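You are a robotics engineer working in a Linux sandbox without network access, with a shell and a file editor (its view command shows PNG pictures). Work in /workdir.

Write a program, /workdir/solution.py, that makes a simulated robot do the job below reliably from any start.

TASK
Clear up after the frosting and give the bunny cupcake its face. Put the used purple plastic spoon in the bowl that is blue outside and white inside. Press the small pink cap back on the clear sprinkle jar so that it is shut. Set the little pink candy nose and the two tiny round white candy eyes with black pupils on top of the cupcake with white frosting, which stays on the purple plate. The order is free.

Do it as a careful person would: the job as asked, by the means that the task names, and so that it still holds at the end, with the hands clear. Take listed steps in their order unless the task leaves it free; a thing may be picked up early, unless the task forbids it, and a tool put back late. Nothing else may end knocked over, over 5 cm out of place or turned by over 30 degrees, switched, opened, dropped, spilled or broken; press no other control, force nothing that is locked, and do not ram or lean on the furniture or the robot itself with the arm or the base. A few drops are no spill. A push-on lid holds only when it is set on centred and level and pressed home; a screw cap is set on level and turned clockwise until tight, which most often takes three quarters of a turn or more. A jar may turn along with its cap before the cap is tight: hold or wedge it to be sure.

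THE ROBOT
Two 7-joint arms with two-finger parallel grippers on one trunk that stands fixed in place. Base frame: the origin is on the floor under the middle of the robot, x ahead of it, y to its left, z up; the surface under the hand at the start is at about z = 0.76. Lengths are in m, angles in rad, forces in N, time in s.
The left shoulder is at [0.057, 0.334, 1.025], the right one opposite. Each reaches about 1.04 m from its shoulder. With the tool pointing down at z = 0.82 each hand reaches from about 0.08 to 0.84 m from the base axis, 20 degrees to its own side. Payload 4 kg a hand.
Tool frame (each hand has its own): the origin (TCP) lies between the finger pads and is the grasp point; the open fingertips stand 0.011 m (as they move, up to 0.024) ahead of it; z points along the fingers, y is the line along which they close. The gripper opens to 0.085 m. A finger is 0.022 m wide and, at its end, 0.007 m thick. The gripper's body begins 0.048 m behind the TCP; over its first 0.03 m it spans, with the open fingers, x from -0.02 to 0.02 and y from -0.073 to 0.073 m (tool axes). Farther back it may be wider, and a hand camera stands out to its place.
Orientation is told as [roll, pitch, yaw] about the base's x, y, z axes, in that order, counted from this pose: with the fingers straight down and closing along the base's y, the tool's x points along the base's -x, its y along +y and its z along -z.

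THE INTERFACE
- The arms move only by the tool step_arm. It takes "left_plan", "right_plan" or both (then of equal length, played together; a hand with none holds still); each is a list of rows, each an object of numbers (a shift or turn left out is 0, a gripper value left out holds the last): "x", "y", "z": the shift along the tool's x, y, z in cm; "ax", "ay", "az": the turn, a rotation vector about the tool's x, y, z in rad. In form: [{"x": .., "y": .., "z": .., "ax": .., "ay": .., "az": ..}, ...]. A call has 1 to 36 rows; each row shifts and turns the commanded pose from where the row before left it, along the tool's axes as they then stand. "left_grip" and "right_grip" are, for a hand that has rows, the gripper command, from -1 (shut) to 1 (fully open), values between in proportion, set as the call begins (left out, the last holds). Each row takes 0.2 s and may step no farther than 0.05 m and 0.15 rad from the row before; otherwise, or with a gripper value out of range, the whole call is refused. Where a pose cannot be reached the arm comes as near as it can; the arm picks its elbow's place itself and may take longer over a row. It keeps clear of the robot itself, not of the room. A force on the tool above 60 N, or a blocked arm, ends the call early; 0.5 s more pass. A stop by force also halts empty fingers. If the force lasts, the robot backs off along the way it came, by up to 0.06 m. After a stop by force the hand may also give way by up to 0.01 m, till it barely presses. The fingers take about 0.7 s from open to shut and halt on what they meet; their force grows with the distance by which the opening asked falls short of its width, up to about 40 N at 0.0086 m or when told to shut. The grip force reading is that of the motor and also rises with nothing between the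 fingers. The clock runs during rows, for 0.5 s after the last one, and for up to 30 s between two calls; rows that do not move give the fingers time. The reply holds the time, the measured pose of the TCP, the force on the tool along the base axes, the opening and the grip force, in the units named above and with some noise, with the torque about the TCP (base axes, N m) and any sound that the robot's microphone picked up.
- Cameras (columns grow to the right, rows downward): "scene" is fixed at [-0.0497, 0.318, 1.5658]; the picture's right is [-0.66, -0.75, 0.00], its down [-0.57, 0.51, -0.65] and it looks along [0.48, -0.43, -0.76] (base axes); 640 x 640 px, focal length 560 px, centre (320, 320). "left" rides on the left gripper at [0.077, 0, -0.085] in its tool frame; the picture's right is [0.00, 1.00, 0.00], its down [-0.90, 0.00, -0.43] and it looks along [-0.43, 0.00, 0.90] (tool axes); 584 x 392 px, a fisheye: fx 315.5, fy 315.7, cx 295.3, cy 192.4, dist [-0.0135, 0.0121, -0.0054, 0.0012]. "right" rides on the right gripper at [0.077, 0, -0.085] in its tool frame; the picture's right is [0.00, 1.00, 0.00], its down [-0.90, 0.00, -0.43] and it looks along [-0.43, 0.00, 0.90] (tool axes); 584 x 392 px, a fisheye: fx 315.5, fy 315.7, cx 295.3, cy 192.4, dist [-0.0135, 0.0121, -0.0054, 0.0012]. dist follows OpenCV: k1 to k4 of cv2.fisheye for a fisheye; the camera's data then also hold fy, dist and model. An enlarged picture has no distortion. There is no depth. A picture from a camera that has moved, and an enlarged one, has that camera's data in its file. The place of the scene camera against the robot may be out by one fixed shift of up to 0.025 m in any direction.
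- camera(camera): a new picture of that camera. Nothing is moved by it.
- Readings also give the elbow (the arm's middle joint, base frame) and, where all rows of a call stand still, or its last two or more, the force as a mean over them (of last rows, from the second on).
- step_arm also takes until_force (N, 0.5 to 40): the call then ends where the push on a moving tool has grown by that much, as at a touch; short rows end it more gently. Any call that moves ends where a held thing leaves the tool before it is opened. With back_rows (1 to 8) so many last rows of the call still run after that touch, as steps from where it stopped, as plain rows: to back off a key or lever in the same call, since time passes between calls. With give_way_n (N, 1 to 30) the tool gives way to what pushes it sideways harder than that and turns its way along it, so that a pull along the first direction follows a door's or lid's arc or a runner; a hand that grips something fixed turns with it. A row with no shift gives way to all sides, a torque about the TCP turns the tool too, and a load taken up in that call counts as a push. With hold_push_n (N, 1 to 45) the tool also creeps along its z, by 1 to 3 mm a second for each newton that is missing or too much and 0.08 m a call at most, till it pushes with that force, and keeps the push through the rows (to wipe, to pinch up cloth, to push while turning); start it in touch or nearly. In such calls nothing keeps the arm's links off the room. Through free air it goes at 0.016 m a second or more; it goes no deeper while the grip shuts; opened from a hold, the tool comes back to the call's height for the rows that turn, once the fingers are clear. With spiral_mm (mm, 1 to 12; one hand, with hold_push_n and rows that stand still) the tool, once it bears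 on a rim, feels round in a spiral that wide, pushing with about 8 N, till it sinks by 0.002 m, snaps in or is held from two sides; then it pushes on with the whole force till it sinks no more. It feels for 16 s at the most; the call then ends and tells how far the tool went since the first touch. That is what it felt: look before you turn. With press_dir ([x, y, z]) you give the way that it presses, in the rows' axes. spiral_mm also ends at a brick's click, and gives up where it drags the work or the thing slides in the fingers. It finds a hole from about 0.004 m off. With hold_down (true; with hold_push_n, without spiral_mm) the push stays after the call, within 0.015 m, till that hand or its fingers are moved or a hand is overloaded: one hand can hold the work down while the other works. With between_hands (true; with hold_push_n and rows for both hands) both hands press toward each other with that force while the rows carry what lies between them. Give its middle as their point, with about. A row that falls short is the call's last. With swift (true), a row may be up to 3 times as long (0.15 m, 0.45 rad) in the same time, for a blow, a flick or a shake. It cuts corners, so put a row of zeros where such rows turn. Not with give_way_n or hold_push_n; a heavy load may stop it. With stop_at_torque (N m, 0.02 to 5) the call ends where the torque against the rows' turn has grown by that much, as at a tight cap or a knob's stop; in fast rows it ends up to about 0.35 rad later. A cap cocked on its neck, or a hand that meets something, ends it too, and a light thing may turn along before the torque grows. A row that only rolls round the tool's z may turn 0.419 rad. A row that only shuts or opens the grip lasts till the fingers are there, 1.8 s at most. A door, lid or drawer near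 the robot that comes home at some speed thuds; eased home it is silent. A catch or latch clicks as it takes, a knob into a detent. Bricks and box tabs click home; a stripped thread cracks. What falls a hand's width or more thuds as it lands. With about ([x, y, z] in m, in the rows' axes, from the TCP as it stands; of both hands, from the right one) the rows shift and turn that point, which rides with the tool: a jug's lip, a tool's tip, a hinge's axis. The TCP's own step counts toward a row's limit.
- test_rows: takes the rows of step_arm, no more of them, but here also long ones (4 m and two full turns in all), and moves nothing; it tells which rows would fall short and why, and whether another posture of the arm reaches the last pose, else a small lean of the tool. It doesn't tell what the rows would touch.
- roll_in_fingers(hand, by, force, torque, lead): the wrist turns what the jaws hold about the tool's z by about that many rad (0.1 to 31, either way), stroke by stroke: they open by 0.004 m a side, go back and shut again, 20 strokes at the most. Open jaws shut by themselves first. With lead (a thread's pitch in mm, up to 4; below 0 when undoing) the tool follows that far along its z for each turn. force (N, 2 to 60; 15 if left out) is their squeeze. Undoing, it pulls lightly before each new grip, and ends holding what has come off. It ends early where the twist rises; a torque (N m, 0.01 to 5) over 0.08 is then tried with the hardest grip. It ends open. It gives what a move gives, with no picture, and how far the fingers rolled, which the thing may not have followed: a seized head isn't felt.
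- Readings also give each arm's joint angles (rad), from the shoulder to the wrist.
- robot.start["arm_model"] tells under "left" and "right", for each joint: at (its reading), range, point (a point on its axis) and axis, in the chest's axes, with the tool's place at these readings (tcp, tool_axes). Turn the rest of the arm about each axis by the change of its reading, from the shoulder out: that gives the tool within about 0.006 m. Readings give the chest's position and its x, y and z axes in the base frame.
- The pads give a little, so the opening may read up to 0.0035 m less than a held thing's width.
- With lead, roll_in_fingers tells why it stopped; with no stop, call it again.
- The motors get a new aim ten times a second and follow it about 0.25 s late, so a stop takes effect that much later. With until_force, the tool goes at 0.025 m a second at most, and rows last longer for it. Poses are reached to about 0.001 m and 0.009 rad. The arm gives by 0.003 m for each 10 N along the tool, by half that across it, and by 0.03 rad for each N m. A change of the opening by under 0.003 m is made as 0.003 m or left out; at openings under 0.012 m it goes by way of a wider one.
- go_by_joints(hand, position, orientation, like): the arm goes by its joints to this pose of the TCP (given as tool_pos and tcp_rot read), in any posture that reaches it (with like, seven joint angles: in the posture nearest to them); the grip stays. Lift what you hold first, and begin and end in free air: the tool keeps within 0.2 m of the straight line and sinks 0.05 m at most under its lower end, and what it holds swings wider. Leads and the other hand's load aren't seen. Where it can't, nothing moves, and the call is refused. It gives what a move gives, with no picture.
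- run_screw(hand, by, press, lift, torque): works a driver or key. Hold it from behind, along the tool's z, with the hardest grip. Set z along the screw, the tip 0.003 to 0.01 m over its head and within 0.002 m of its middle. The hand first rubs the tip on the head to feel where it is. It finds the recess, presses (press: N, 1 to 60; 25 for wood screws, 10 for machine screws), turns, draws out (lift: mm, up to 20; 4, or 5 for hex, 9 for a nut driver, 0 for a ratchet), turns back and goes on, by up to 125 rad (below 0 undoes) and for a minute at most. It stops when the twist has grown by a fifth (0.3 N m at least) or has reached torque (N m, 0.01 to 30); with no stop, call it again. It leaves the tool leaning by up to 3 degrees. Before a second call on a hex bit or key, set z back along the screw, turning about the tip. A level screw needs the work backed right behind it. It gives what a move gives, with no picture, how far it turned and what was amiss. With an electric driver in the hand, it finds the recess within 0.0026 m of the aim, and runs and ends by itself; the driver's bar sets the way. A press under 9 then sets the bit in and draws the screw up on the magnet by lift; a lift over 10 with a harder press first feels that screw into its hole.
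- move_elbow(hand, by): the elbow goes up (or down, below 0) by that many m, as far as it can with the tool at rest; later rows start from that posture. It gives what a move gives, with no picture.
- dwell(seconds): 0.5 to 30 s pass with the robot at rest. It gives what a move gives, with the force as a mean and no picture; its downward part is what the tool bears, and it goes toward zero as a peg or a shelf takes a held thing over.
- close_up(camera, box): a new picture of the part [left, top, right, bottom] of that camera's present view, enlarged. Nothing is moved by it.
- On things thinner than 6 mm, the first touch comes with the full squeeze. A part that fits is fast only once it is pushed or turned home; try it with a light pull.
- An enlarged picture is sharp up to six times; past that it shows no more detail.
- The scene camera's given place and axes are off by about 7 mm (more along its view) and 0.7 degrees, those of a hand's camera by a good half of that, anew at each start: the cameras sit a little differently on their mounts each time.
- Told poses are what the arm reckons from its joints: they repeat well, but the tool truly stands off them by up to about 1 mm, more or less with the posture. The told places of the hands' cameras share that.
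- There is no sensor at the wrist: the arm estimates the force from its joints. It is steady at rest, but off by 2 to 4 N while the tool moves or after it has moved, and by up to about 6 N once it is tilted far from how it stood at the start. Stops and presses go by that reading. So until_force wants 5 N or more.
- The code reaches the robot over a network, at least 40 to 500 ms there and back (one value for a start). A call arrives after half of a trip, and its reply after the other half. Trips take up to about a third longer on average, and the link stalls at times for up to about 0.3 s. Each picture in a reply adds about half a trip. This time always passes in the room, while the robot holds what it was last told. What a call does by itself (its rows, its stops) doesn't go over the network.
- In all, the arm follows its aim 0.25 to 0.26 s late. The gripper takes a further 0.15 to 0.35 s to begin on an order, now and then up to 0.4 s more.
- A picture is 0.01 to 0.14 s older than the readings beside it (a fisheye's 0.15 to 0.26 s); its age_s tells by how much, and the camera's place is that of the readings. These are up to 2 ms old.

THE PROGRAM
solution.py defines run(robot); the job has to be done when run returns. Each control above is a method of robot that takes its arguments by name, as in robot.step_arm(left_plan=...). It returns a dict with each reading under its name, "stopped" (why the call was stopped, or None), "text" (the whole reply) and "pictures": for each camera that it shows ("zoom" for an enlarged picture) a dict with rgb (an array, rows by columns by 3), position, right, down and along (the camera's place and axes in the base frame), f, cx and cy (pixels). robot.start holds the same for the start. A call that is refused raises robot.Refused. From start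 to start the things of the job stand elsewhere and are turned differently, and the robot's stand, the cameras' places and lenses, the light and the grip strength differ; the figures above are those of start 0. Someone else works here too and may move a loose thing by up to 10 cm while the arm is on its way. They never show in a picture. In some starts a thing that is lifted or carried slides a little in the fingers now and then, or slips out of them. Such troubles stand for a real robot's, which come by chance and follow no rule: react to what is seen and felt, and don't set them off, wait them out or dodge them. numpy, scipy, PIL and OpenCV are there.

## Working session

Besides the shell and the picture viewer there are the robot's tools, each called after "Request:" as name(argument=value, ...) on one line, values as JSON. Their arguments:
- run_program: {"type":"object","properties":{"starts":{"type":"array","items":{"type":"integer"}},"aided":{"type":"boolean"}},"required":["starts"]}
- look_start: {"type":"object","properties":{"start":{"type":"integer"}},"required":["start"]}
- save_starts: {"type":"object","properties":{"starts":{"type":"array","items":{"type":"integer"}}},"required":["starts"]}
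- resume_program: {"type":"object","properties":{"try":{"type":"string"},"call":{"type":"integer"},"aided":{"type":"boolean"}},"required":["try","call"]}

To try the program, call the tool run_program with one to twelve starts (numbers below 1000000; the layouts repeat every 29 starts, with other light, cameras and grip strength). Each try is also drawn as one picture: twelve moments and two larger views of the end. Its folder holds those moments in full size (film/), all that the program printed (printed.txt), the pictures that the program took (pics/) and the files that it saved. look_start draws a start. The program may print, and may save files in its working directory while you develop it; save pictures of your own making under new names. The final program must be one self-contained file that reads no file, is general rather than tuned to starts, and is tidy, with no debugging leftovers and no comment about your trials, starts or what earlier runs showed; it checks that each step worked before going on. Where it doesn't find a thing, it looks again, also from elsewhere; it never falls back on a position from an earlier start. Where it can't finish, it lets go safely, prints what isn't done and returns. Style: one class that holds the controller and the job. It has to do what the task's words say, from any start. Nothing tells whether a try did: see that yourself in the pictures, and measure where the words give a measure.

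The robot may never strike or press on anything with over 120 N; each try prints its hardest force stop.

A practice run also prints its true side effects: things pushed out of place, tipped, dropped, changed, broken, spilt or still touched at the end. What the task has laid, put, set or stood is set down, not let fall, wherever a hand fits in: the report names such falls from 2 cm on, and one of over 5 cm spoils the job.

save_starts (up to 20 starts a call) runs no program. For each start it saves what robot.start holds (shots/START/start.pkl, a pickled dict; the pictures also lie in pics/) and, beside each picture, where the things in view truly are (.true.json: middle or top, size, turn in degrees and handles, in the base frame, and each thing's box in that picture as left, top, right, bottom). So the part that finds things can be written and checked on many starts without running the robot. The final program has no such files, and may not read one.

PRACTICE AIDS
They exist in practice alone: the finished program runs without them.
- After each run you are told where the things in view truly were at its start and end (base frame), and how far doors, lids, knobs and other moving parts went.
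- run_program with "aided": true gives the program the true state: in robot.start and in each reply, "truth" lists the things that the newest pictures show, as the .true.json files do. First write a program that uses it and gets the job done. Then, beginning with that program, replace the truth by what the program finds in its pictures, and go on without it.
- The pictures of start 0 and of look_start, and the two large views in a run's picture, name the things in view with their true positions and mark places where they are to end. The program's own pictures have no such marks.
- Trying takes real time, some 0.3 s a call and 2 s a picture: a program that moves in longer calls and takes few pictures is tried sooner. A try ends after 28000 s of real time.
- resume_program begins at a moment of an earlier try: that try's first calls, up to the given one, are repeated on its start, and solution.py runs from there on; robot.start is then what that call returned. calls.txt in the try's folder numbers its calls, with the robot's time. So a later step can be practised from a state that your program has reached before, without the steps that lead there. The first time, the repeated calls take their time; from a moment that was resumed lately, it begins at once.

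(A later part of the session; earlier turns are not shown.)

View /workdir/tmp/m1.png

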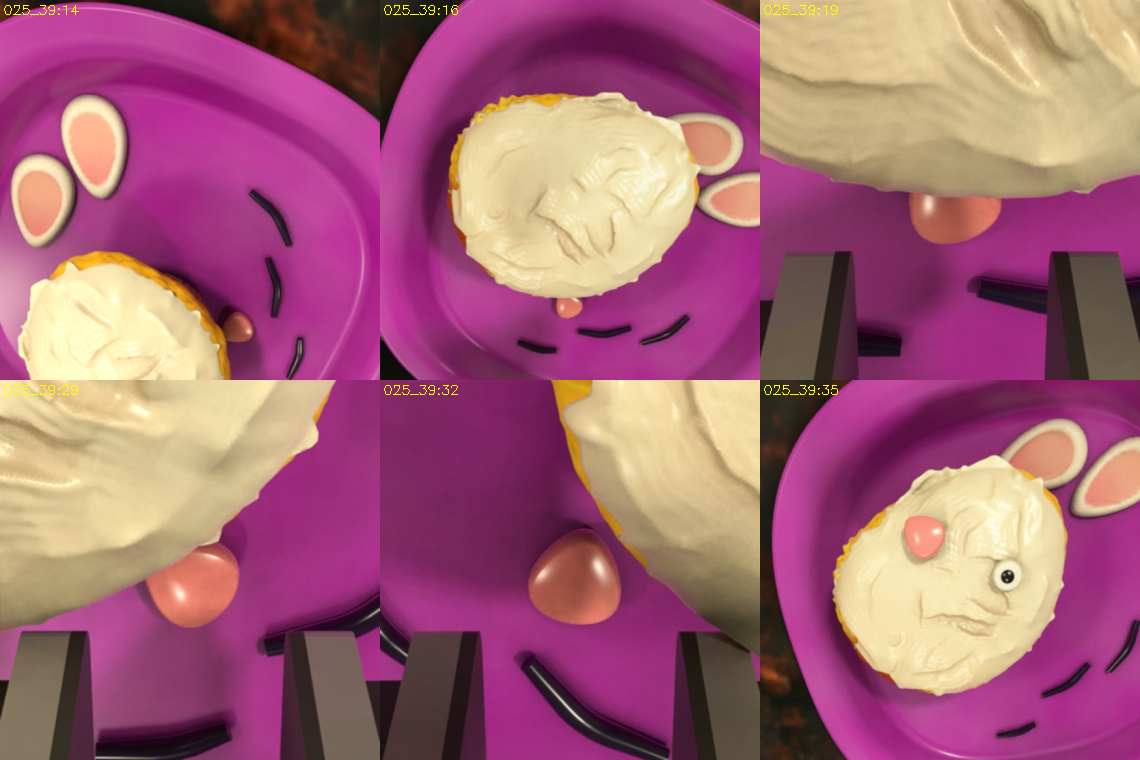

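```bash
cd /workdir; wc -l src/*; cat src/00_head.py src/05_move.py src/10_camera.py
```

```text
   70 src/00_head.py
  159 src/05_move.py
  175 src/10_camera.py
  160 src/20_find.py
   84 src/30_room.py
  219 src/40_look.py
  385 src/50_job.py
    4 src/90_run.py
 1256 total
"""Shuts the sprinkle jar, gives the cupcake its face and puts the spoon in the bowl."""
import itertools

import cv2
import numpy as np
from scipy import ndimage
from scipy.optimize import least_squares, minimize
from scipy.spatial.transform import Rotation

PI = np.pi
UP = np.array([0.0, 0.0, 1.0])
RAISED = np.array([0.0, 0.0, 1.0, 0.0, 0.0])
UPRIGHT = np.array([1.0, 1.0, 1.0, 1.0, 0.0])
HANDS = ("left", "right")
SIDE = {"left": 1.0, "right": -1.0}
OTHER = {"left": "right", "right": "left"}
SHOULDER = np.array([0.06, 0.33, 1.025])
ARM_LENGTH = 0.727  # shoulder to wrist, with the elbow still a little bent
HAND_LENGTH = 0.31  # wrist to TCP
CAMERA = np.array([0.077, 0.0, -0.085])  # in the tool frame
TABLE = 0.76
AREA = (0.16, 0.96, -0.76, 0.64)
LEVELS = np.array([4, 12, 20, 28, 36, 46, 56, 66, 78, 90, 105, 120, 140, 160, 175, 190]) / 1000

# Radius and height of the things; the cupcake's height is with its plate.
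SIZE = {"cap": (0.0264, 0.010), "jar": (0.0262, 0.104), "bowl": (0.075, 0.068), "cupcake": (0.038, 0.051),
        "nose": (0.006, 0.005), "eye": (0.0045, 0.004), "spoon": (0.0725, 0.012), "bottle": (0.038, 0.172)}
LABEL = (0.0615, 0.084)  # heights of the edges of the label's light band
# Opening on the way down, opening asked for the hold, height of the last look before a thing is taken.
# An eye is a small dome that springs out of a firm grip, so it is only just pinched.
GRIPS = {"cap": (0.068, 0.050, 0.03), "nose": (0.022, 0.006, 0.033), "eye": (0.018, 0.0078, 0.033),
         "spoon": (0.028, 0.003, 0.07)}
NECK = 0.0245  # radius of the jar's neck and of the cap's inside
# The way of the cap's low lip: how far past the neck's wall, how deep under the rim, and how much the cap is tilted.
HOOK = ((-0.0035, -0.003, 0.25), (-0.0035, 0.0035, 0.25), (0.0015, 0.0035, 0.25), (0.004, 0.0035, 0.02), (0.0035, 0.019, 0.0))
# Places of the face's parts, from the middle of the frosting.
FACE = {"nose": [(0.021, 0.0, 0.0)], "eye": [(0.005, 0.016, 0.0), (0.005, -0.016, 0.0)]}
# Poses are (x, y, z, yaw, lean): the TCP's place, its turn about the vertical, its tilt about the closing line.
PARK = {hand: np.array([0.36, 0.48 * SIDE[hand], 1.04, PI, 0]) for hand in HANDS}
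SURVEY = {"left": [(0.52, 0.40, 1.03, 1.5 * PI), (0.52, 0.20, 1.00, 1.5 * PI), (0.58, 0.18, 1.03, PI),
                   (0.52, 0.22, 1.03, 0.5 * PI), (0.52, 0.00, 1.00, 0.5 * PI)],
          "right": [(0.52, -0.02, 1.00, 1.5 * PI), (0.52, -0.28, 1.03, 1.5 * PI), (0.55, -0.32, 1.03, PI),
                    (0.52, -0.20, 1.00, 0.5 * PI), (0.52, -0.48, 1.03, 0.5 * PI)]}


class CupcakeJob:
    """The controller and the job. A step that goes wrong raises RuntimeError and is tried anew."""

    def __init__(self, robot):
        self.robot = robot
        self.state = robot.start
        self.lens = {}
        for hand in HANDS:
            view, (place, turn) = robot.start["pictures"][hand], self.pose(hand)
            self.lens[hand] = dict(view, hand=hand, turn=turn, from_tcp=(view["position"] - place) @ self.axes(view))
        self.mount = {hand: np.zeros(6) for hand in HANDS}
        self.gain = {hand: np.ones(3) for hand in HANDS}
        self.middle = {}
        self.votes = None
        self.known = {kind: [] for kind in SIZE}
        self.face = {kind: [] for kind in FACE}
        self.blanks = []  # where eyes lie on the cupcake with their pupils down
        self.load = None
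        self.twists = itertools.cycle((0.0, 0.26, 0.13, -0.13))
        self.snapped = False
        self.overturned = False
        self.spoon_way = None
        self.swing = 0.0  # after a failure, things are looked at from another side
        self.shunned = np.nan  # and gripped at another yaw
        self.finished = set()

    # ---------------------------------------------------------------- moving

    @staticmethod
    def turn(yaw, lean=0.0):
        return Rotation.from_euler("yz", [lean, yaw]).as_matrix() @ np.diag([-1.0, 1.0, -1.0])

    @staticmethod
    def apart(a, b):
        return float(np.hypot(a[0] - b[0], a[1] - b[1]))

    def pose(self, hand):
        turn = Rotation.from_euler("xyz", self.state[hand + "_tcp_rot"]).as_matrix() @ self.turn(0)
        return np.array(self.state[hand + "_tool_pos"], float), turn

    def width(self, hand):
        return self.state[hand + "_width"]

    def where(self, hand):
        """The hand's present pose; the yaw is counted on through the wrist's whole range."""
        place, turn = self.pose(hand)
        forearm = place - HAND_LENGTH * turn[:, 2] - self.state[hand + "_elbow"]
        about = np.arctan2(forearm[1], forearm[0]) + PI - SIDE[hand] * self.state[hand + "_joint angles"][6]
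        yaw = np.arctan2(-turn[0, 1], turn[1, 1])
        return np.array([*place, about + (yaw - about + PI) % (2 * PI) - PI, np.arctan2(turn[2, 0], -turn[2, 2])])

    @staticmethod
    def shoulder(hand):
        return SHOULDER * [1, SIDE[hand], 1]

    def yaws(self, hand, place):
        """The least and the greatest yaw that the wrist allows over a place."""
        way = place[:3] - self.shoulder(hand)
        return np.arctan2(way[1], way[0]) + np.array([0.9, 2 * PI - 0.9])

    def in_reach(self, hand, pose):
        """The pose, drawn toward the shoulder as far as is needed to reach it."""
        arm = pose[:3] - HAND_LENGTH * self.turn(*pose[3:])[:, 2] - self.shoulder(hand)
        out = np.hypot(arm[0], arm[1])
        excess = max(out - np.sqrt(ARM_LENGTH ** 2 - arm[2] ** 2), 0)
        return pose - np.append(arm[:2] / out * excess, np.zeros(3))

    def holding(self, point, yaw, lean, offset):
        """The pose at which a point given in the tool frame lies at a point of the room."""
        return np.array([*(point - self.turn(yaw, lean) @ offset), yaw, lean])

    def rows_through(self, hand, frames):
        """The rows that lead the TCP through these (place, turn)."""
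        rows = []
        for (place, turn), (goal, new) in zip([self.pose(hand), *frames], frames):
            values = (*(100 * turn.T @ (goal - place)), *Rotation.from_matrix(turn.T @ new).as_rotvec())
            rows.append(dict(zip(("x", "y", "z", "ax", "ay", "az"), map(float, values))))
        return rows

    def rows(self, hand, path, pace):
        poses = []
        for last, goal in zip([self.where(hand), *path], path):
            count = max(np.linalg.norm((goal - last)[:3]) / pace, np.abs(goal - last)[3:].sum() / 0.12, 1)
            poses += list(np.linspace(last, goal, int(np.ceil(count)) + 1)[1:])
        return self.rows_through(hand, [(pose[:3], self.turn(*pose[3:])) for pose in poses])

    def play(self, plans, rest=0, width=None, **limits):
        """Plays rows, then some still ones. Tells whether a touch that was asked for ended them."""
        count = max(map(len, plans.values())) + rest
        for first in range(0, count, 36):
            call = {hand + "_plan": (rows + [{"x": 0.0}] * count)[first:min(first + 36, count)]
                    for hand, rows in plans.items()}
            if width is not None:
                call.update({hand + "_grip": float(np.clip(width / 0.0425 - 1, -1, 1)) for hand in plans})
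            self.state = self.robot.step_arm(**call, **limits)
            self.snapped |= any(line.startswith("heard") and "snap" in line for line in self.state["text"].split("\n"))
            why = self.state["stopped"] or ""
            if "as much as was asked" in why:
                return True
            if "left the tool" in why:
                if not self.load:
                    return False
                self.lose()
            if why or "out of reach" in self.state["text"]:
                raise RuntimeError(why or "a pose is out of reach")
        return False

    def move(self, hand, pose, pace=0.04, rest=3, **options):
        return self.play({hand: self.rows(hand, [pose], pace)}, rest, **options)

    def swivel(self, hand, goal, new, width=None):
        """Goes straight to a place while the hand turns the shortest way to any attitude."""
        place, turn = self.pose(hand)
        spin = Rotation.from_matrix(new @ turn.T).as_rotvec()
        frames = [(place + part * (goal - place), Rotation.from_rotvec(part * spin).as_matrix() @ turn)
                  for part in np.linspace(0, 1, 25)[1:]]
        self.play({hand: self.rows_through(hand, frames)}, 3, width)

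    def shift(self, hand, way, pace, rest=0, **options):
        """Shifts the commanded pose without turning it."""
        count = int(np.ceil(np.linalg.norm(way) / pace))
        row = dict(zip("xyz", map(float, 100 * self.pose(hand)[1].T @ way / count)))
        return self.play({hand: [row] * count}, rest, **options)

    def settle(self, hand, pose):
        """Takes out what is left of the way to a pose; the arm doesn't follow the smallest steps."""
        for _ in range(2):
            miss = pose[:3] - self.pose(hand)[0]
            if np.linalg.norm(miss) > 0.0008:
                self.shift(hand, miss, 0.005, rest=3)

    def lower(self, hand, pose):
        """Comes down to a pose through what should be free air."""
        if self.move(hand, pose, pace=0.005, until_force=9):
            raise RuntimeError("the hand met something on its way down")

    def touch(self, hand, depth, force=5, pace=0.001):
        return self.shift(hand, -depth * UP, pace, until_force=force)

    def grip(self, hand, width, rest=4):
        self.play({hand: []}, rest, width)

    def rise(self, hand, by, pace=0.02, **options):
        self.move(hand, self.in_reach(hand, self.where(hand) + by * RAISED), pace, **options)

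    def travel(self, hand, goal, width=None):
        """Goes to a pose, or as far over it as is needed, clear of all that lies on the way.

        An empty hand keeps to one level. A load is carried low, rather round tall things than over them,
        and away from the table's front edge."""
        pace, slope, bends = (0.02, 0.02, (0, 0.06, -0.06, 0.12, -0.12)) if self.load else (0.03, 0, (0,))
        relief = np.maximum(self.relief([pace])[0], TABLE + 0.01)
        body = self.body(max(self.width(hand), width or 0))
        start = self.where(hand)
        steps = np.arange(int(max(self.apart(start, goal) / pace, np.abs(goal - start)[3:].sum() / 0.12)) + 2)
        across = np.cross(UP, (goal - start)[:3]) / max(self.apart(start, goal), 0.1)
        end = goal + max(self.lowest(goal, body, relief) + 0.02 - goal[2], 0) * RAISED
        routes = []
        for bend in bends:
            path = np.linspace(start, goal, len(steps))
            path[:, :3] += bend * np.sin(PI * steps / steps[-1])[:, None] * across
            need = np.array([self.lowest(pose, body, relief) + 0.02 for pose in path])
            need[[0, -1]] = max(need[0], start[2]), end[2]
            path[:, 2] = (need - slope * np.maximum(np.abs(steps - steps[:, None]) - 1, 0)).max(1)
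            cost = path[:, 2].mean() + 0.1 * abs(bend) + 2 * np.maximum(0.3 - path[:, 0], 0).max()
            routes.append((cost, [*path, end]))
        path = min(routes, key=lambda route: route[0])[1]
        self.play({hand: self.rows(hand, [self.in_reach(hand, pose) for pose in path], 1.5 * pace)}, 3, width)

    def hover(self, hand, pose, width=None):
        self.travel(hand, pose, width)
        if self.where(hand)[2] > pose[2] + 0.002:
            self.lower(hand, pose)

    def park(self, hand):
        if np.linalg.norm(self.where(hand) - PARK[hand]) > 0.05:
            self.travel(hand, PARK[hand])

    def hand_for(self, *places):
        """The hand that reaches these places best."""
        return min(HANDS, key=lambda hand: max(self.apart(place, self.shoulder(hand)) for place in places))

    def serves(self, hand, place):
        return SIDE[hand] * place[1] > -0.3 and 0.12 < self.apart(place, self.shoulder(hand)) < 0.85

    # ---------------------------------------------------------------- cameras

    @staticmethod
    def axes(view):
        return np.column_stack([view["right"], view["down"], view["along"]])

    def eye_of(self, view, mount=None):
        """Place and axes (columns right, down, along) of a view, with the mount's error taken out."""
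        mount = self.mount[view["hand"]] if mount is None else mount
        axes = self.axes(view)
        return view["position"] + axes @ mount[:3], axes @ Rotation.from_rotvec(mount[3:]).as_matrix()

    @staticmethod
    def fisheye(view, angle):
        k, s = view["dist"], angle * angle
        return angle * (1 + s * (k[0] + s * (k[1] + s * (k[2] + s * k[3]))))

    def pixels(self, view, points):
        place, axes = self.eye_of(view)
        x, y, z = np.moveaxis(((points - place) @ axes).astype(np.float32), -1, 0)
        if "dist" in view:
            off = np.hypot(x, y) + 1e-9
            scale = self.fisheye(view, np.minimum(np.arctan2(off, z), 1.4)) / off
        else:
            scale = 1 / np.maximum(z, 1e-6)
        return np.stack([view["cx"] + view["f"] * x * scale,
                         view["cy"] + view.get("fy", view["f"]) * y * scale], -1).astype(np.float32)

    def rays(self, view, pixels):
        """Directions of pixels in the camera's own axes."""
        x = (pixels[..., 0] - view["cx"]) / view["f"]
        y = (pixels[..., 1] - view["cy"]) / view.get("fy", view["f"])
        if "dist" not in view:
            return np.stack([x, y, np.ones_like(x)], -1)
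        off = np.hypot(x, y) + 1e-9
        angle = off.copy()
        for _ in range(4):
            angle += off - self.fisheye(view, angle)
        return np.stack([np.sin(angle) * x / off, np.sin(angle) * y / off, np.cos(angle)], -1)

    def on_plane(self, view, rays, z, mount=None):
        place, axes = self.eye_of(view, mount)
        way = rays @ axes.T
        return place + way * ((z - place[2]) / np.minimum(way[..., 2:], -1e-3))

    @staticmethod
    def sample(image, pixels):
        flat = pixels.reshape(-1, pixels.shape[-2], 2)
        out = cv2.remap(image, flat, None, cv2.INTER_LINEAR)
        return out.reshape(pixels.shape[:-1] + image.shape[2:])

    @staticmethod
    def grid(bounds, step, z):
        """Points of a level map; its rows run along the base's x, its columns along y."""
        x, y = np.meshgrid(np.arange(bounds[0], bounds[1] + step / 2, step),
                           np.arange(bounds[2], bounds[3] + step / 2, step), indexing="ij")
        return np.stack([x, y, np.full_like(x, z)], -1)

    @staticmethod
    def around(point, half):
        return point[0] - half, point[0] + half, point[1] - half, point[1] + half

    def unroll(self, view, points, layer="rgb"):
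        """What a view shows at these points, and where the hand leaves it in sight."""
        pixels = self.pixels(view, points)
        return self.sample(view[layer], pixels), self.sample(view["clear"], pixels) > 250

    @staticmethod
    def reach(width):
        """How far the fingertips stand ahead of the TCP."""
        return float(np.interp(width, [0, 0.021, 0.04, 0.054, 0.068, 0.085],
                               [0.0239, 0.0243, 0.0228, 0.0205, 0.0175, 0.0114]))

    def hand_boxes(self, width):
        """The hand as boxes (low and high corner) in its tool frame; the fingers come first."""
        half, tip = width / 2, self.reach(width)
        boxes = []
        for low, high in (([-0.011, half, tip - 0.038], [0.011, half + 0.007, tip]),
                          ([-0.013, half + 0.006, tip - 0.045], [0.013, half + 0.0135, tip - 0.006]),
                          ([-0.019, min(half, 0.02), tip - 0.062], [0.019, half + 0.033, tip - 0.040])):
            boxes += [(low, high), ([low[0], -high[1], low[2]], [high[0], -low[1], high[2]])]
        boxes += [([-0.021, -0.060, -0.056], [0.021, 0.060, -0.036]),
                  ([-0.021, -0.073, -0.095], [0.021, 0.073, -0.052]),
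                  ([-0.040, -0.040, -0.200], [0.040, 0.040, -0.093]),
                  ([-0.055, -0.018, -0.200], [-0.030, 0.018, -0.082]),
                  ([0.030, -0.017, -0.200], [0.099, 0.017, -0.081]),
                  ([0.030, -0.046, -0.200], [0.078, 0.046, -0.133])]
        return np.array(boxes)

    def clear_mask(self, view):
        """255 where the camera looks past its own fingers."""
        rows, cols = view["rgb"].shape[:2]
        pixels = np.stack(np.meshgrid(np.arange(1.5, cols, 4), np.arange(1.5, rows, 4)), -1)
        place, axes = self.eye_of(view)
        tcp, turn = view["tool"]
        way = self.rays(view, pixels) @ (turn.T @ axes).T + 1e-9
        origin = turn.T @ (place - tcp)
        margin = 0.002 if self.mount[view["hand"]].any() else 0.007
        clear = np.ones(way.shape[:2], bool)
        for low, high in self.hand_boxes(view["width"])[:8]:
            a, b = (low - margin - origin) / way, (high + margin - origin) / way
            clear &= np.minimum(a, b).max(-1) > np.maximum(a, b).min(-1)
        return cv2.resize(clear.astype(np.uint8) * 255, (cols, rows), interpolation=cv2.INTER_NEAREST)

    def white_balance(self, views):
        """Gains for red, green and blue that make the light sides of the fingers a plain grey."""
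        greys = []
        for view in views:
            place, turn = view["tool"]
            sides = [[0.011, side * (view["width"] / 2 + 0.004), z] for side in (-1, 1) for z in np.linspace(-0.018, 0.004, 12)]
            greys += list(self.unroll(view, place + np.array([sides]) @ turn.T)[0][0])
        grey = np.median(greys, 0) + 0.5
        return grey.mean() / grey

    def table_matches(self, views, slack):
        """Patches of the table's pattern seen in two views, as {(view, view): (rays, rays)}."""
        step, half = 0.0015, 13
        points = self.grid(AREA, step, TABLE)
        wide = half + slack
        maps = []
        for view in views:
            rgb, seen = self.unroll(view, points)
            grey = np.log(rgb.astype(np.float32) @ np.float32([0.5, 0.3, 0.2]) + 20)
            whole = cv2.erode(seen.astype(np.uint8), np.ones((2 * wide + 1,) * 2, np.uint8), borderValue=0)
            maps.append((cv2.GaussianBlur(grey, (0, 0), 0.7) - cv2.GaussianBlur(grey, (0, 0), 4), whole))
        places = np.array([self.eye_of(view)[0] for view in views])
        pairs = {}
        for r in range(wide, points.shape[0] - wide, 22):
            for c in range(wide, points.shape[1] - wide, 22):
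                far = np.linalg.norm(places - points[r, c], axis=1)
                good = [i for i in np.argsort(far) if maps[i][1][r, c] and far[i] < 0.52]
                for j in good[1:]:
                    patch = maps[good[0]][0][r - half:r + half + 1, c - half:c + half + 1]
                    if np.percentile(np.abs(patch), 40) < 0.015:
                        break
                    fit = cv2.matchTemplate(maps[j][0][r - wide:r + wide + 1, c - wide:c + wide + 1],
                                            patch, cv2.TM_CCOEFF_NORMED)
                    peak = self.peak(fit)
                    if fit.max() > 0.7 and 0 < min(peak) and max(peak) < 2 * slack:
                        shift = np.append((peak - slack) * step, 0)
                        pairs.setdefault((good[0], j), []).append((points[r, c], points[r, c] + shift))
        return {pair: [self.rays(views[i], self.pixels(views[i], np.array(spots)[:, k]).astype(float))
                       for k, i in enumerate(pair)] for pair, spots in pairs.items()}

    @staticmethod
    def peak(score):
        """Row and column of a map's highest point, between its cells."""
        r, c = np.unravel_index(np.argmax(score), score.shape)
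        spot = np.array([r, c], float)
        if 0 < r < score.shape[0] - 1 and 0 < c < score.shape[1] - 1:
            for k, (a, b, d) in enumerate((score[r - 1:r + 2, c], score[r, c - 1:c + 2])):
                spot[k] += 0.5 * (a - d) / min(a - 2 * b + d, -1e-9)
        return spot

    def calibrate(self, views):
        """Finds how the hand cameras sit on their mounts: all views must agree on the table's pattern."""
        def misses(guess):
            mounts = dict(zip(HANDS, guess.reshape(2, 6)))
            out = [guess / np.tile(np.repeat([0.004, 0.007], 3), 2)]
            for pair, rays in matches.items():
                a, b = (self.on_plane(views[i], ray, TABLE, mounts[views[i]["hand"]])
                        for i, ray in zip(pair, rays))
                out.append((a - b)[:, :2].ravel() / 0.001)
            return np.concatenate(out)

        for slack, losses in ((14, ("soft_l1", "cauchy")), (3, ("cauchy",))):
            matches = self.table_matches(views, slack)
            guess = np.concatenate([self.mount[hand] for hand in HANDS])
            for loss in losses:
                guess = least_squares(misses, guess, loss=loss, x_scale=0.005).x
            self.mount = dict(zip(HANDS, guess.reshape(2, 6)))
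            self.gain = {hand: self.white_balance([view for view in views if view["hand"] == hand]) for hand in HANDS}
            for view in views:
                self.prepare(view)
```

```bash
cd /workdir; cat src/20_find.py src/30_room.py
```

```text
    # ---------------------------------------------------------------- finding things

    def prepare(self, view):
        """Adds to a view the layers by which things are told apart."""
        gain = self.gain[view["hand"]]
        rgb = np.minimum(view["rgb"] * gain / 255, gain.min()).astype(np.float32)
        rgb = cv2.GaussianBlur(rgb, (0, 0), 0.6 if "dist" in view else 1.0)
        hue, sat, val = cv2.split(cv2.cvtColor(rgb, cv2.COLOR_RGB2HSV))
        red, green, blue = cv2.split(rgb)

        def tone(low, high, least, most=1.0, dim=0.15):
            return ((hue - low) % 360 < high - low) & (sat >= least) & (sat <= most) & (val > dim)

        def spread(a, b):
            return cv2.blur(a * b, (7, 7)) - cv2.blur(a, (7, 7)) * cv2.blur(b, (7, 7))

        warm, cool = red - green, (red + green) / 2 - blue
        ww, cc, wc = spread(warm, warm), spread(cool, cool), spread(warm, cool)
        colours = np.sqrt(np.maximum((ww + cc) / 2 - np.sqrt((ww - cc) ** 2 / 4 + wc ** 2), 0))
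        mean = cv2.blur(rgb, (9, 9))
        drab = (mean.max(-1) < 0.55) & (mean.min(-1) > 0.55 * mean.max(-1))
        layers = {"pale": rgb.min(-1), "green": green, "light": np.log(green + 0.03), "blush": warm / (red + 0.02),
                  "sprinkles": drab * np.clip(colours / max(np.median(colours), 0.003) - 1.3, 0, 1),
                  "white": tone(25, 130, 0, 0.35, 0.35) | tone(0, 360, 0, 0.16, 0.42),
                  "salmon": tone(-30, 14, 0.12, 0.6, 0.25), "pink": tone(-62, -14, 0.11, 0.55, 0.22),
                  "violet": tone(-105, -77, 0.35), "plate": tone(-75, -40, 0.35),
                  "mint": tone(135, 185, 0.35, dim=0.3), "blue": tone(195, 245, 0.45, dim=0.1),
                  "yellow": tone(36, 62, 0.55, dim=0.4)}
        rough = spread(val, val) > 0.012 ** 2
        table = tone(0, 360, 0, 0.33, -1) & (val < 0.4) | (val < 0.1)
        table |= tone(-14, 42, 0.2, dim=0) & (val < 0.8) & (rough | (val < 0.3)) & (layers["pale"] < 0.3)
        layers["table"] = cv2.morphologyEx(table.astype(np.uint8), cv2.MORPH_OPEN, np.ones((3, 3), np.uint8))
        view.update({name: layer.astype(np.float32) for name, layer in layers.items()})
        view["clear"] = self.clear_mask(view)
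        return view

    @staticmethod
    def ring(inner, outer, step):
        span = np.arange(-int(outer / step), int(outer / step) + 1) * step
        radius = np.hypot(span[:, None], span[None])
        return ((radius >= inner) & (radius <= outer)).astype(np.uint8)

    def ring_mean(self, image, inner, outer, step):
        kernel = self.ring(inner, outer, step).astype(np.float32)
        return cv2.filter2D(image, -1, kernel / kernel.sum(), borderType=cv2.BORDER_CONSTANT)

    def fuse(self, views, layer, points):
        """Mean of a layer over the views that see each point, near views counting most; and where any does."""
        total, weight = np.zeros((2,) + points.shape[:-1], np.float32)
        for view in views:
            value, seen = self.unroll(view, points, layer)
            share = seen / np.linalg.norm(points - self.eye_of(view)[0], axis=-1) ** 3
            total += value * share
            weight += share
        return total / np.maximum(weight, 1e-6), (weight > 0).astype(np.float32)

    def share(self, views, layer, points, *rings):
        """For each ring about each point of a map, how much of it shows a layer. A ring should be mostly in sight."""
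        least = views[0].get("least in sight", 0.7)
        value, seen = self.fuse(views, layer, points)
        step = points[1, 0, 0] - points[0, 0, 0]
        return [self.ring_mean(value, *ring, step) / np.maximum(self.ring_mean(seen, *ring, step), least)
                for ring in rings]

    def amount(self, view, layer, middle, radius):
        """How much of a level disc shows a layer."""
        points = self.grid(self.around(middle, radius), radius / 30, middle[2])
        return float(self.share([view], layer, points, (0, radius))[0][30, 30])

    def score_cap(self, views, points):
        inside, outside = self.share(views, "pink", points, (0, 0.025), (0.032, 0.04))
        return inside - outside

    def score_bottle(self, views, points):
        """The lid of the syrup bottle, which stands in the way and is too clear to show in the height map."""
        inside, outside = self.share(views, "yellow", points, (0, 0.015), (0.028, 0.036))
        return inside - outside

    def score_bowl(self, views, points):
        inside, outside = self.share(views, "white", points, (0.03, 0.072), (0.08, 0.09))
        spoon, = self.share(views, "violet", points, (0.03, 0.072))
        blue, = self.share(views, "blue", points, (0.06, 0.1))
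        return inside + spoon - 1.2 * outside + np.minimum(5 * blue, 0.1)

    def score_cupcake(self, views, points):
        inside, outside = self.share(views, "white", points, (0, 0.03), (0.042, 0.05))
        plate, = self.share(views, "plate", points, (0.042, 0.065))
        return (inside - outside) * np.minimum(plate / 0.3, 1)

    def score_jar(self, views, points):
        """An upright tube full of many colours, with a lighter label above them."""
        heights = TABLE + np.array([0.02, 0.04, 0.068, 0.078, 0.093])
        total, count = np.zeros((2,) + points.shape[:-1], np.float32)
        for view in views:
            way = self.eye_of(view)[0] - points
            angles = np.arctan2(way[..., 1], way[..., 0]) + np.array([-0.8, 0, 0.8])[:, None, None]
            wall = points * [1, 1, 0] + SIZE["jar"][0] * np.stack([np.cos(angles), np.sin(angles), 0 * angles], -1)
            pixels = self.pixels(view, wall + heights[:, None, None, None, None] * UP)
            light, clear = (self.sample(layer, pixels) for layer in (np.log(view["pale"] + 0.1), view["clear"]))
            band = light[2:4].mean((0, 1)) - (light[:2].mean((0, 1)) + light[4].mean(0)) / 2
            total += np.clip(band / 0.3, 0, 1) * (clear > 250).all((0, 1))
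            count += (clear > 250).all((0, 1))
        filling, = self.share(views, "sprinkles", points - 0.04 * UP, (0, 0.02))
        return filling * (0.3 + 0.7 * total / np.maximum(count, min(len(views), 2)))

    def score_candy(self, views, points, kind):
        """A light spot of a candy's size, white for an eye and reddish for the nose."""
        step = points[1, 0, 0] - points[0, 0, 0]
        radius = SIZE[kind][0]
        rim = self.ring(radius + 0.004, radius + 0.0055, step)
        lifts, blush = [], 0
        for view in views:
            pale, seen = self.unroll(view, points, "pale")
            ground = (cv2.dilate(pale, rim) + 2 * self.ring_mean(pale, radius + 0.003, radius + 0.0055, step)) / 3
            lift = (self.ring_mean(pale, 0, radius - 0.0005, step) - ground) / 0.35
            lifts.append(np.clip(lift, 0, 1.2) * cv2.erode(seen.astype(np.uint8), rim))
            blush += lifts[-1] * self.ring_mean(self.unroll(view, points, "blush")[0], 0, 0.003, step)
        blush /= np.sum(lifts, 0) + 1e-6
        suits = (0.16 - blush) / 0.08 if kind == "eye" else (blush - 0.05) / 0.08
        return np.sort(lifts, 0)[-3:].mean(0) * np.clip(suits, 0, 1)

    def spoons(self, views, points):
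        """Long violet shapes, each as its middle and the way from its handle to its head."""
        step = points[1, 0, 0] - points[0, 0, 0]
        mask = (self.fuse(views, "violet", points)[0] > 0.4).astype(np.uint8)
        labels, count = ndimage.label(cv2.morphologyEx(mask, cv2.MORPH_CLOSE, self.ring(0, 0.008, step)))
        found = []
        for label in 1 + np.argsort(-ndimage.sum(mask, labels, range(1, count + 1)))[:3]:
            body = points[labels == label]
            if len(body) * step ** 2 < 0.0008:
                continue
            way = np.linalg.svd(body - body.mean(0), full_matrices=False)[2][0]
            along = (body - body.mean(0)) @ way
            across = (body - body.mean(0)) @ np.cross(UP, way)
            low, high = along.min(), along.max()
            if 0.115 < high - low < 0.175:
                wide = [np.ptp(across[np.abs(along - end) < 0.04]) for end in (low, high)]
                found.append((body.mean(0) + way * (low + high) / 2, way * np.sign(wide[1] - wide[0] + 1e-9)))
        return found

    def spot(self, kind, views, bounds=AREA):
        """Likely places of a thing in these views, the likeliest first."""
        step, z, least = {"cap": (0.002, 0.006, 0.5), "bowl": (0.003, 0.068, 0.7), "jar": (0.004, 0.07, 0.22),
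                          "cupcake": (0.002, 0.042, 0.5), "spoon": (0.002, 0.005, 0), "bottle": (0.003, 0.162, 0.45),
                          "nose": (0.0012, 0.003, 0.5), "eye": (0.0012, 0.002, 0.6)}[kind]
        points = self.grid(bounds, step, TABLE + z)
        if kind == "spoon":
            return [middle for middle, _ in self.spoons(views, points)]
        if kind in FACE:
            score = self.score_candy(views, points, kind)
        else:
            score = getattr(self, "score_" + kind)(views, points)
        found = []
        while len(found) < 4 and score.max() > least:
            near = np.linalg.norm(points - points.reshape(-1, 3)[np.argmax(score)], axis=-1) < 2 * SIZE[kind][0]
            weight = np.maximum(score - 0.85 * score.max(), 0) * near
            found.append((points * weight[..., None]).sum((0, 1)) / weight.sum())
            score[near] = 0
        return found

    # ---------------------------------------------------------------- room for the hand

    def carve(self, view):
        """Counts for each cell over the table how many views show it and look through it, and sums their colours."""
        points = self.grid(AREA, 0.005, TABLE) + LEVELS[:-1, None, None, None] * UP
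        pixels = self.pixels(view, points)
        seen = self.sample(view["clear"], pixels) > 250
        through = self.sample(view["table"], pixels) > 0.5
        through |= (self.sample(view["plate"] + view["mint"], pixels) > 0.5) & (points[..., 2] > TABLE + 0.019)
        blush, pale = (self.sample(view[layer], pixels) for layer in ("blush", "pale"))
        self.votes += seen * np.array([seen, through, blush, pale, blush ** 2 + pale ** 2])

    def relief(self, margins, without=None):
        """Height maps of what stands on the table, widened by each margin; without is a (place, radius) to leave out."""
        seen, through, blush, pale, squares = self.votes
        solid = (seen >= 2) & (through <= seen // 5)
        agreed = squares * seen - blush ** 2 - pale ** 2 < (0.08 * seen) ** 2
        solid = ndimage.binary_opening(solid & (agreed | (LEVELS[:-1, None, None] < 0.05)), np.ones((1, 3, 3)))
        tops = (solid * LEVELS[1:, None, None]).astype(np.float32)
        coarse = np.maximum(tops[LEVELS[1:] < 0.05].max(0), ndimage.grey_opening(tops.max(0), 6))  # glints seem tall and thin
        points = self.grid(AREA, 0.002, TABLE)
        height = cv2.resize(coarse, points.shape[1::-1], interpolation=cv2.INTER_NEAREST)

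        def disc(place, radius):
            return np.hypot(points[..., 0] - place[0], points[..., 1] - place[1]) <= radius

        things = [(place, *SIZE[kind]) for kind in ("bowl", "jar", "cupcake") for place in self.known[kind][:1]]
        for place, radius, top in things:
            height[disc(place, radius + 0.012)] = np.minimum(height[disc(place, radius + 0.012)], top)
        things += [(place, *SIZE[kind]) for kind in ("nose", "eye", "cap", "bottle") for place in self.known[kind][:2]]
        things += [(place, SIZE[kind][0], SIZE["cupcake"][1] + 0.012) for kind in FACE for place in self.face[kind]]
        if without:
            height[disc(*without)] = 0
        for place, radius, top in things:
            if not without or self.apart(place, without[0]) > 0.005:
                height[disc(place, radius)] = np.maximum(height[disc(place, radius)], top)
        return [TABLE + cv2.dilate(height, self.ring(0, margin + 1e-6, 0.002)) for margin in margins]

    def body(self, width, sight=False):
        """Points on the underside of the hand and of its load, in the tool frame; with sight, the camera's line too."""
        parts = [self.load["shape"]] if self.load else []
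        for index, (low, high) in enumerate(self.hand_boxes(width)):
            step = 0.003 if index < 4 else 0.007
            x, y = (np.linspace(low[k], high[k], int((high[k] - low[k]) / step) + 2) for k in (0, 1))
            parts.append(np.stack(np.meshgrid(x, y, high[2]), -1).reshape(-1, 3))
        if sight:
            parts.append(np.linspace([0.012, 0, 0.004], CAMERA, 20))
        return np.concatenate(parts)

    def lowest(self, pose, body, relief):
        """How low the TCP can come at a pose before the hand meets something."""
        points = body @ self.turn(*pose[3:]).T
        cells = np.round((points[:, :2] + pose[:2] - AREA[::2]) / 0.002).astype(int)
        cells = np.clip(cells, 0, np.array(relief.shape) - 1)
        return float((relief[cells[:, 0], cells[:, 1]] - points[:, 2]).max())

    def best_pose(self, hand, poses, width, without):
        """Of these poses, the one in reach that leaves the hand most room, leans least and is turned least."""
        reliefs = self.relief((0.002, 0.004, 0.008, 0.014, 0.022), without)
        body = self.body(width, sight=True)
        now = self.where(hand)[3]

        def cost(pose):
            least, most = self.yaws(hand, pose)
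            if not least <= pose[3] <= most:
                return np.inf
            above, outward = pose + 0.012 * RAISED, (pose[:3] - self.shoulder(hand)) * [1, 1, 0]
            inward = max(-self.turn(*pose[3:])[:, 2] @ outward / np.linalg.norm(outward), 0)
            clash = [np.clip(self.lowest(pose, body, relief) - pose[2] - 0.001, 0, 0.02) for relief in reliefs]
            return (np.dot(np.sqrt(clash), [60, 30, 10, 3, 1]) + 3000 * self.apart(above, self.in_reach(hand, above))
                    + 5 * abs(pose[4]) + 10 * inward ** 2 + 0.04 * abs(pose[3] - now) + 0.02 * abs(pose[3] - (least + most) / 2))

        return min(poses, key=cost)

    def stances(self, hand, place, leans=(0, 0.07, 0.13, 0.2, 0.28, -0.13, -0.28)):
        return [(yaw, lean) for yaw in np.linspace(*self.yaws(hand, place) + [0.05, -0.05], 45) for lean in leans]

    def tips(self, hand, kind, lean):
        """The point between the open fingers that is to meet a thing, in the tool frame, level with their lowest corner.

        Leaning fingers take a candy near that corner, where they reach down to it."""
        aside = np.clip(0.011 - 0.001 / max(abs(lean), 0.01), 0, 0.006) if kind in FACE else 0
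        return np.array([-aside * np.sign(lean), self.middle[hand], self.reach(GRIPS[kind][0]) + (0.011 - aside) * np.tan(abs(lean))])
```

```bash
cd /workdir; cat src/40_look.py
```

```text
    # ---------------------------------------------------------------- looking

    def picture(self, hand, reply):
        """The picture of a reply. Its place is reckoned from the TCP's, so that both share their small errors."""
        view, = reply["pictures"].values()
        position = self.pose(hand)[0] + self.axes(view) @ self.lens[hand]["from_tcp"]
        return self.prepare(dict(view, position=position, hand=hand, tool=self.pose(hand), width=self.width(hand)))

    def look(self, hand):
        return self.picture(hand, self.robot.camera(camera=hand))

    def zoom(self, hand, point, half):
        """An enlarged picture of what lies within half of a point."""
        lens, (place, turn) = self.lens[hand], self.pose(hand)
        view = dict(lens, **{axis: turn @ lens["turn"].T @ lens[axis] for axis in ("right", "down", "along")})
        view["position"] = place + self.axes(view) @ lens["from_tcp"]
        size = np.array(lens["rgb"].shape[1::-1])
        span = np.clip(half * lens["f"] / np.linalg.norm(point - view["position"]), 40, size[1] / 2 - 1)
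        middle = np.clip(self.pixels(view, point), span, size - span - 1)
        box = [int(value) for value in (*(middle - span), *(middle + span))]
        return self.picture(hand, self.robot.close_up(camera=hand, box=box))

    def finger_middle(self, hand):
        """How far to the side of the TCP the camera sees the middle between its fingers' grey sides."""
        place, turn = self.pose(hand)
        view = self.zoom(hand, place + turn @ [0.011, 0, 0.005], 0.026)
        z, y = np.meshgrid(np.linspace(-0.008, 0.008, 30), np.arange(-0.024, 0.024, 0.0001), indexing="ij")
        grey = self.unroll(view, np.stack([0 * z + 0.011, y, z], -1) @ turn.T + place, "green")[0]
        grey = np.log(np.median(grey, 0) + 0.02)
        shifts = np.arange(-0.005, 0.005, 0.0001)
        score = 0
        for side in (-1, 1):
            for edge, inward in ((0.0015, 1), (0.0065, -1)):
                for off in (0.0002, 0.0006):
                    light, dark = (np.interp(shifts + side * (view["width"] / 2 + edge + sign * inward * off), y[0], grey)
                                   for sign in (1, -1))
                    score += np.clip(light - dark, 0, 0.4)
        return float(shifts[np.argmax(ndimage.gaussian_filter1d(score, 2))])

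    def survey(self):
        """Looks over the whole table with both hands and notes where things seem to be."""
        self.play({hand: self.rows(hand, [self.in_reach(hand, np.maximum(self.where(hand), [-9, -9, 1, -9, -9]))], 0.04)
                   for hand in HANDS}, 1)
        views = []
        for index in range(len(SURVEY["left"])):
            self.play({hand: self.rows(hand, [np.append(SURVEY[hand][index], 0)], 0.045) for hand in HANDS}, 3, 0.085)
            views += [self.look(hand) for hand in HANDS]
        if not self.middle:
            self.calibrate(views)
            self.play({hand: [] for hand in HANDS}, 6, 0.02)
            self.middle = {hand: self.finger_middle(hand) for hand in HANDS}
        self.votes = np.zeros((5, len(LEVELS) - 1) + self.grid(AREA, 0.005, TABLE).shape[:2], np.float32)
        for view in views:
            self.carve(view)
        self.known = {kind: self.spot(kind, views) for kind in SIZE}

    def fit_edges(self, view, layer, edges, bounds, spread, limit):
        """Fits a shape to where a layer falls off. edges(centre) gives points on it and their outward ways."""
        def loss(centre, spread):
            points, ways = edges(centre)
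            offsets = spread * np.array([[-0.15, -0.4, -1], [0.15, 0.4, 1]])
            level = self.unroll(view, points + offsets[..., None, None] * ways, layer)[0]
            return -np.clip((level[0] - level[1]) / limit, -0.3, 1).mean()

        best = min(self.grid(bounds, 0.001, 0)[..., :2].reshape(-1, 2), key=lambda centre: loss(centre, spread))
        for scale in (1, 0.25):
            simplex = best + 0.001 * scale * np.eye(3, 2, -1)
            best = minimize(loss, best, args=(scale * spread,), method="Nelder-Mead",
                            options={"initial_simplex": simplex, "xatol": 2e-5, "fatol": 1e-4}).x
        return best, -loss(best, spread)

    def measure_jar(self, view, guess, span):
        """The jar's axis, from the two edges of its label."""
        camera = self.eye_of(view)[0]

        def edges(centre):
            angles = np.arctan2(camera[1] - centre[1], camera[0] - centre[0]) + np.linspace(-1.05, 1.05, 25)
            arc = np.column_stack([centre + SIZE["jar"][0] * np.column_stack([np.cos(angles), np.sin(angles)]), 0 * angles])
            return (np.vstack([arc + (TABLE + z) * UP for z in LABEL]), np.repeat([-UP, UP], len(arc), 0))

        centre, fit = self.fit_edges(view, "light", edges, self.around(guess, span), 0.008, 0.4)
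        return np.append(centre, TABLE + SIZE["jar"][1]) if fit > 0.55 else None

    def measure_cap(self, view, guess):
        """The middle of a level cap: from its outline or, if it lies open side up, from the inner edge of its rim."""
        camera = self.eye_of(view)[0]
        angles = np.linspace(0, 2 * PI, 72, endpoint=False)
        ways = np.column_stack([np.cos(angles), np.sin(angles), 0 * angles])

        def outline(centre):
            wall = np.append(centre, guess[2]) + SIZE["cap"][0] * ways
            near = ((camera - wall) * ways).sum(1) > 0
            return wall + np.where(near, -0.005, 0.004)[:, None] * UP, ways

        def rim(centre):
            return np.append(centre, guess[2] + 0.005) + NECK * ways, -ways

        centre, fit = self.fit_edges(view, "pink", outline, self.around(guess, 0.014), 0.003, 1)
        inner, hollow = self.fit_edges(view, "light", rim, self.around(centre, 0.007), 0.0015, 0.4)
        self.overturned = fit > 0.3 and hollow > 0.55
        return np.append(inner if self.overturned else centre, guess[2]) if fit > 0.55 or self.overturned else None

    def candies(self, view, kind, middle, span):
        """Candies of a kind that lie within span of a point at the height of their middles, the nearest first.

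        "eye" is an eye with its pupil up, "blank" one that shows only white."""
        step = 0.0003
        lift = {"eye": 0.0016, "blank": 0.0005, "nose": 0.0005}[kind]
        points = self.grid(self.around(middle, span + 0.012), step, middle[2] + lift)
        (pale, seen), (salmon, _), (white, _) = (self.unroll(view, points, name) for name in ("pale", "salmon", "white"))

        def rank(radius, share):
            angles = np.linspace(0, 2 * PI, 16, endpoint=False)
            moves = np.round(radius / step * np.column_stack([np.cos(angles), np.sin(angles)])).astype(int)
            return np.quantile([np.roll(pale, move, (0, 1)) for move in moves], share, axis=0)

        if kind == "eye":
            pupil, ball = self.ring_mean(pale, 0, 0.0017, step), rank(0.0029, 0.25)
            score = np.minimum((ball - pupil) / (ball + 0.12) / 0.55, 1.5) * (pupil < 0.55 * ball)
        elif kind == "blank":
            ball, ground = rank(0.0035, 0.15), rank(0.0058, 0.75)
            score = (ball - ground) / (ball + 0.12) / 0.5 * (1 - self.ring_mean(salmon, 0, 0.0055, step))
        else:
            inside = self.ring_mean(salmon, 0, 0.005, step)
            paler = (rank(0.002, 0.3) - rank(0.008, 0.7)) / (rank(0.002, 0.3) + 0.12) / 0.4
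            outside = np.minimum(self.ring_mean(salmon, 0.0075, 0.0095, step), 1 - np.clip(paler, 0, 1))
            glare = self.ring_mean(white, 0, 0.005, step) * np.minimum(inside / 0.3, 1)
            score = inside + glare * (1 - 0.5 * self.ring_mean(white, 0.0075, 0.0095, step)) - 2 * outside
            if middle[2] < TABLE + 0.02:  # a sugar ear is pink too, but no paler than its rim
                score *= np.clip(paler / 0.5, 0, 1)
        score = cv2.GaussianBlur(score.astype(np.float32), (0, 0), 1.5) * seen
        score[np.linalg.norm((points - middle)[..., :2], axis=-1) > span] = 0
        found = []
        while score.max() > 0.55:
            near = np.linalg.norm(points - points.reshape(-1, 3)[np.argmax(score)], axis=-1) < 0.0075
            weight = np.maximum(score - 0.8 * score.max(), 0) * near
            found.append((points * weight[..., None]).sum((0, 1)) / weight.sum() - lift * UP)
            score[near] = 0
        return sorted(found, key=lambda place: self.apart(place, middle))

    def covered(self, view, place):
        """Whether what seems to lie at a place lies on the frosting or is held between the fingers."""
        camera = self.eye_of(view)[0]
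        covers = [(np.append(cake[:2], TABLE + SIZE["cupcake"][1]), 0.034) for cake in self.known["cupcake"][:1]]
        covers += [(self.load_place(), 0.005)] if self.load else []
        return any(self.apart(camera + (place - camera) * (cover - camera)[2] / (place - camera)[2], cover) < radius
                   for cover, radius in covers)

    def measure(self, hand, kind, guess, view=None):
        """The place of a thing that should be near guess, from a new close look; None if it isn't there."""
        if kind in FACE:
            middle = np.append(guess[:2], TABLE + SIZE[kind][1] / 2)
            view = self.zoom(hand, middle, 0.024)
            found = self.candies(view, kind, middle, 0.012)
            if kind == "eye" and found:
                self.overturned = False
            elif kind == "eye" and (blanks := self.candies(view, "blank", middle, 0.012)):
                pupils = self.candies(view, kind, blanks[0], 0.005)
                found, self.overturned = pupils or blanks, not pupils
            found = [place for place in found if not self.covered(view, place)]
        elif kind == "jar":
            found = [self.measure_jar(self.zoom(hand, np.append(guess[:2], TABLE + 0.07), 0.06), guess, 0.028)]
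        elif kind == "cap":
            middle = np.append(guess[:2], TABLE + 0.005)
            found = [self.measure_cap(self.zoom(hand, middle, 0.05), middle)]
        elif kind == "spoon":
            found = self.spoons([view or self.look(hand)], self.grid(self.around(guess, 0.12), 0.0015, TABLE + 0.005))
            self.spoon_way = found[0][1] if found else None
            found = [middle for middle, _ in found]
        else:
            view = {**(view or self.look(hand)), "least in sight": 0.2}
            found = self.spot(kind, [view], self.around(guess, SIZE[kind][0] + 0.06))
            found = [place for place in found if self.apart(place, guess) < 0.03]
        return found[0] if found else None

    def peer(self, hand, kind, guess, swing=0.0):
        """Brings the hand's camera over a place and takes a picture."""
        self.park(OTHER[hand])
        ahead, height = {"jar": (-0.015, 0.195), "bowl": (0.03, 0.19), "cupcake": (0.045, 0.11)}.get(kind, (0.04, 0.16))
        least, most = self.yaws(hand, guess)
        now = self.where(hand)
        yaw = np.clip(now[3], least + 0.3, most - 0.3)
        yaw += swing if yaw < (least + most) / 2 else -swing
        if self.apart(guess, self.shoulder(hand)) > 0.64:
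            yaw = (least + most) / 2 + swing / 3 - (PI / 2 if kind == "jar" else 0)
        point = np.append(guess[:2], TABLE + height)
        goal = self.holding(point - ahead * self.turn(yaw)[:, 0], yaw, now[4] if self.load else 0, np.zeros(3))
        self.travel(hand, goal, None if self.load else 0.02 if kind in FACE else 0.085)
        view = self.look(hand)
        self.carve(view)
        return view

    def find(self, kind, hand=None, partner=None):
        """Looks for a thing where it was seen, round about, from another side, and at last all over the table.

        Returns the hand that is over it, and its place."""
        for swing in (self.swing, 1.8, None, 0, 1.8):
            if swing is None:
                if self.load:
                    break
                self.survey()
                continue
            guesses, tried = list(self.known[kind]), []
            while guesses and len(tried) < 5:
                guess = guesses.pop(0)
                looker = hand or self.hand_for(guess, *self.known[partner][:1] if partner else ())
                if not self.serves(looker, guess) or self.load and self.apart(guess, self.known[kind][0]) > 0.2:
                    continue
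                view = self.peer(looker, kind, guess, swing)
                place = self.measure(looker, kind, guess, view)
                tried.append(guess)
                if place is not None:
                    self.forget(kind, place, *tried)
                    self.known[kind].insert(0, place)
                    return looker, place
                guesses = [other for other in self.spot(kind, [view], self.around(guess, SIZE[kind][0] + 0.15))[:2] + guesses
                           if min(self.apart(other, old) for old in tried) > 0.011]
        raise RuntimeError("the %s was not found" % kind)
```

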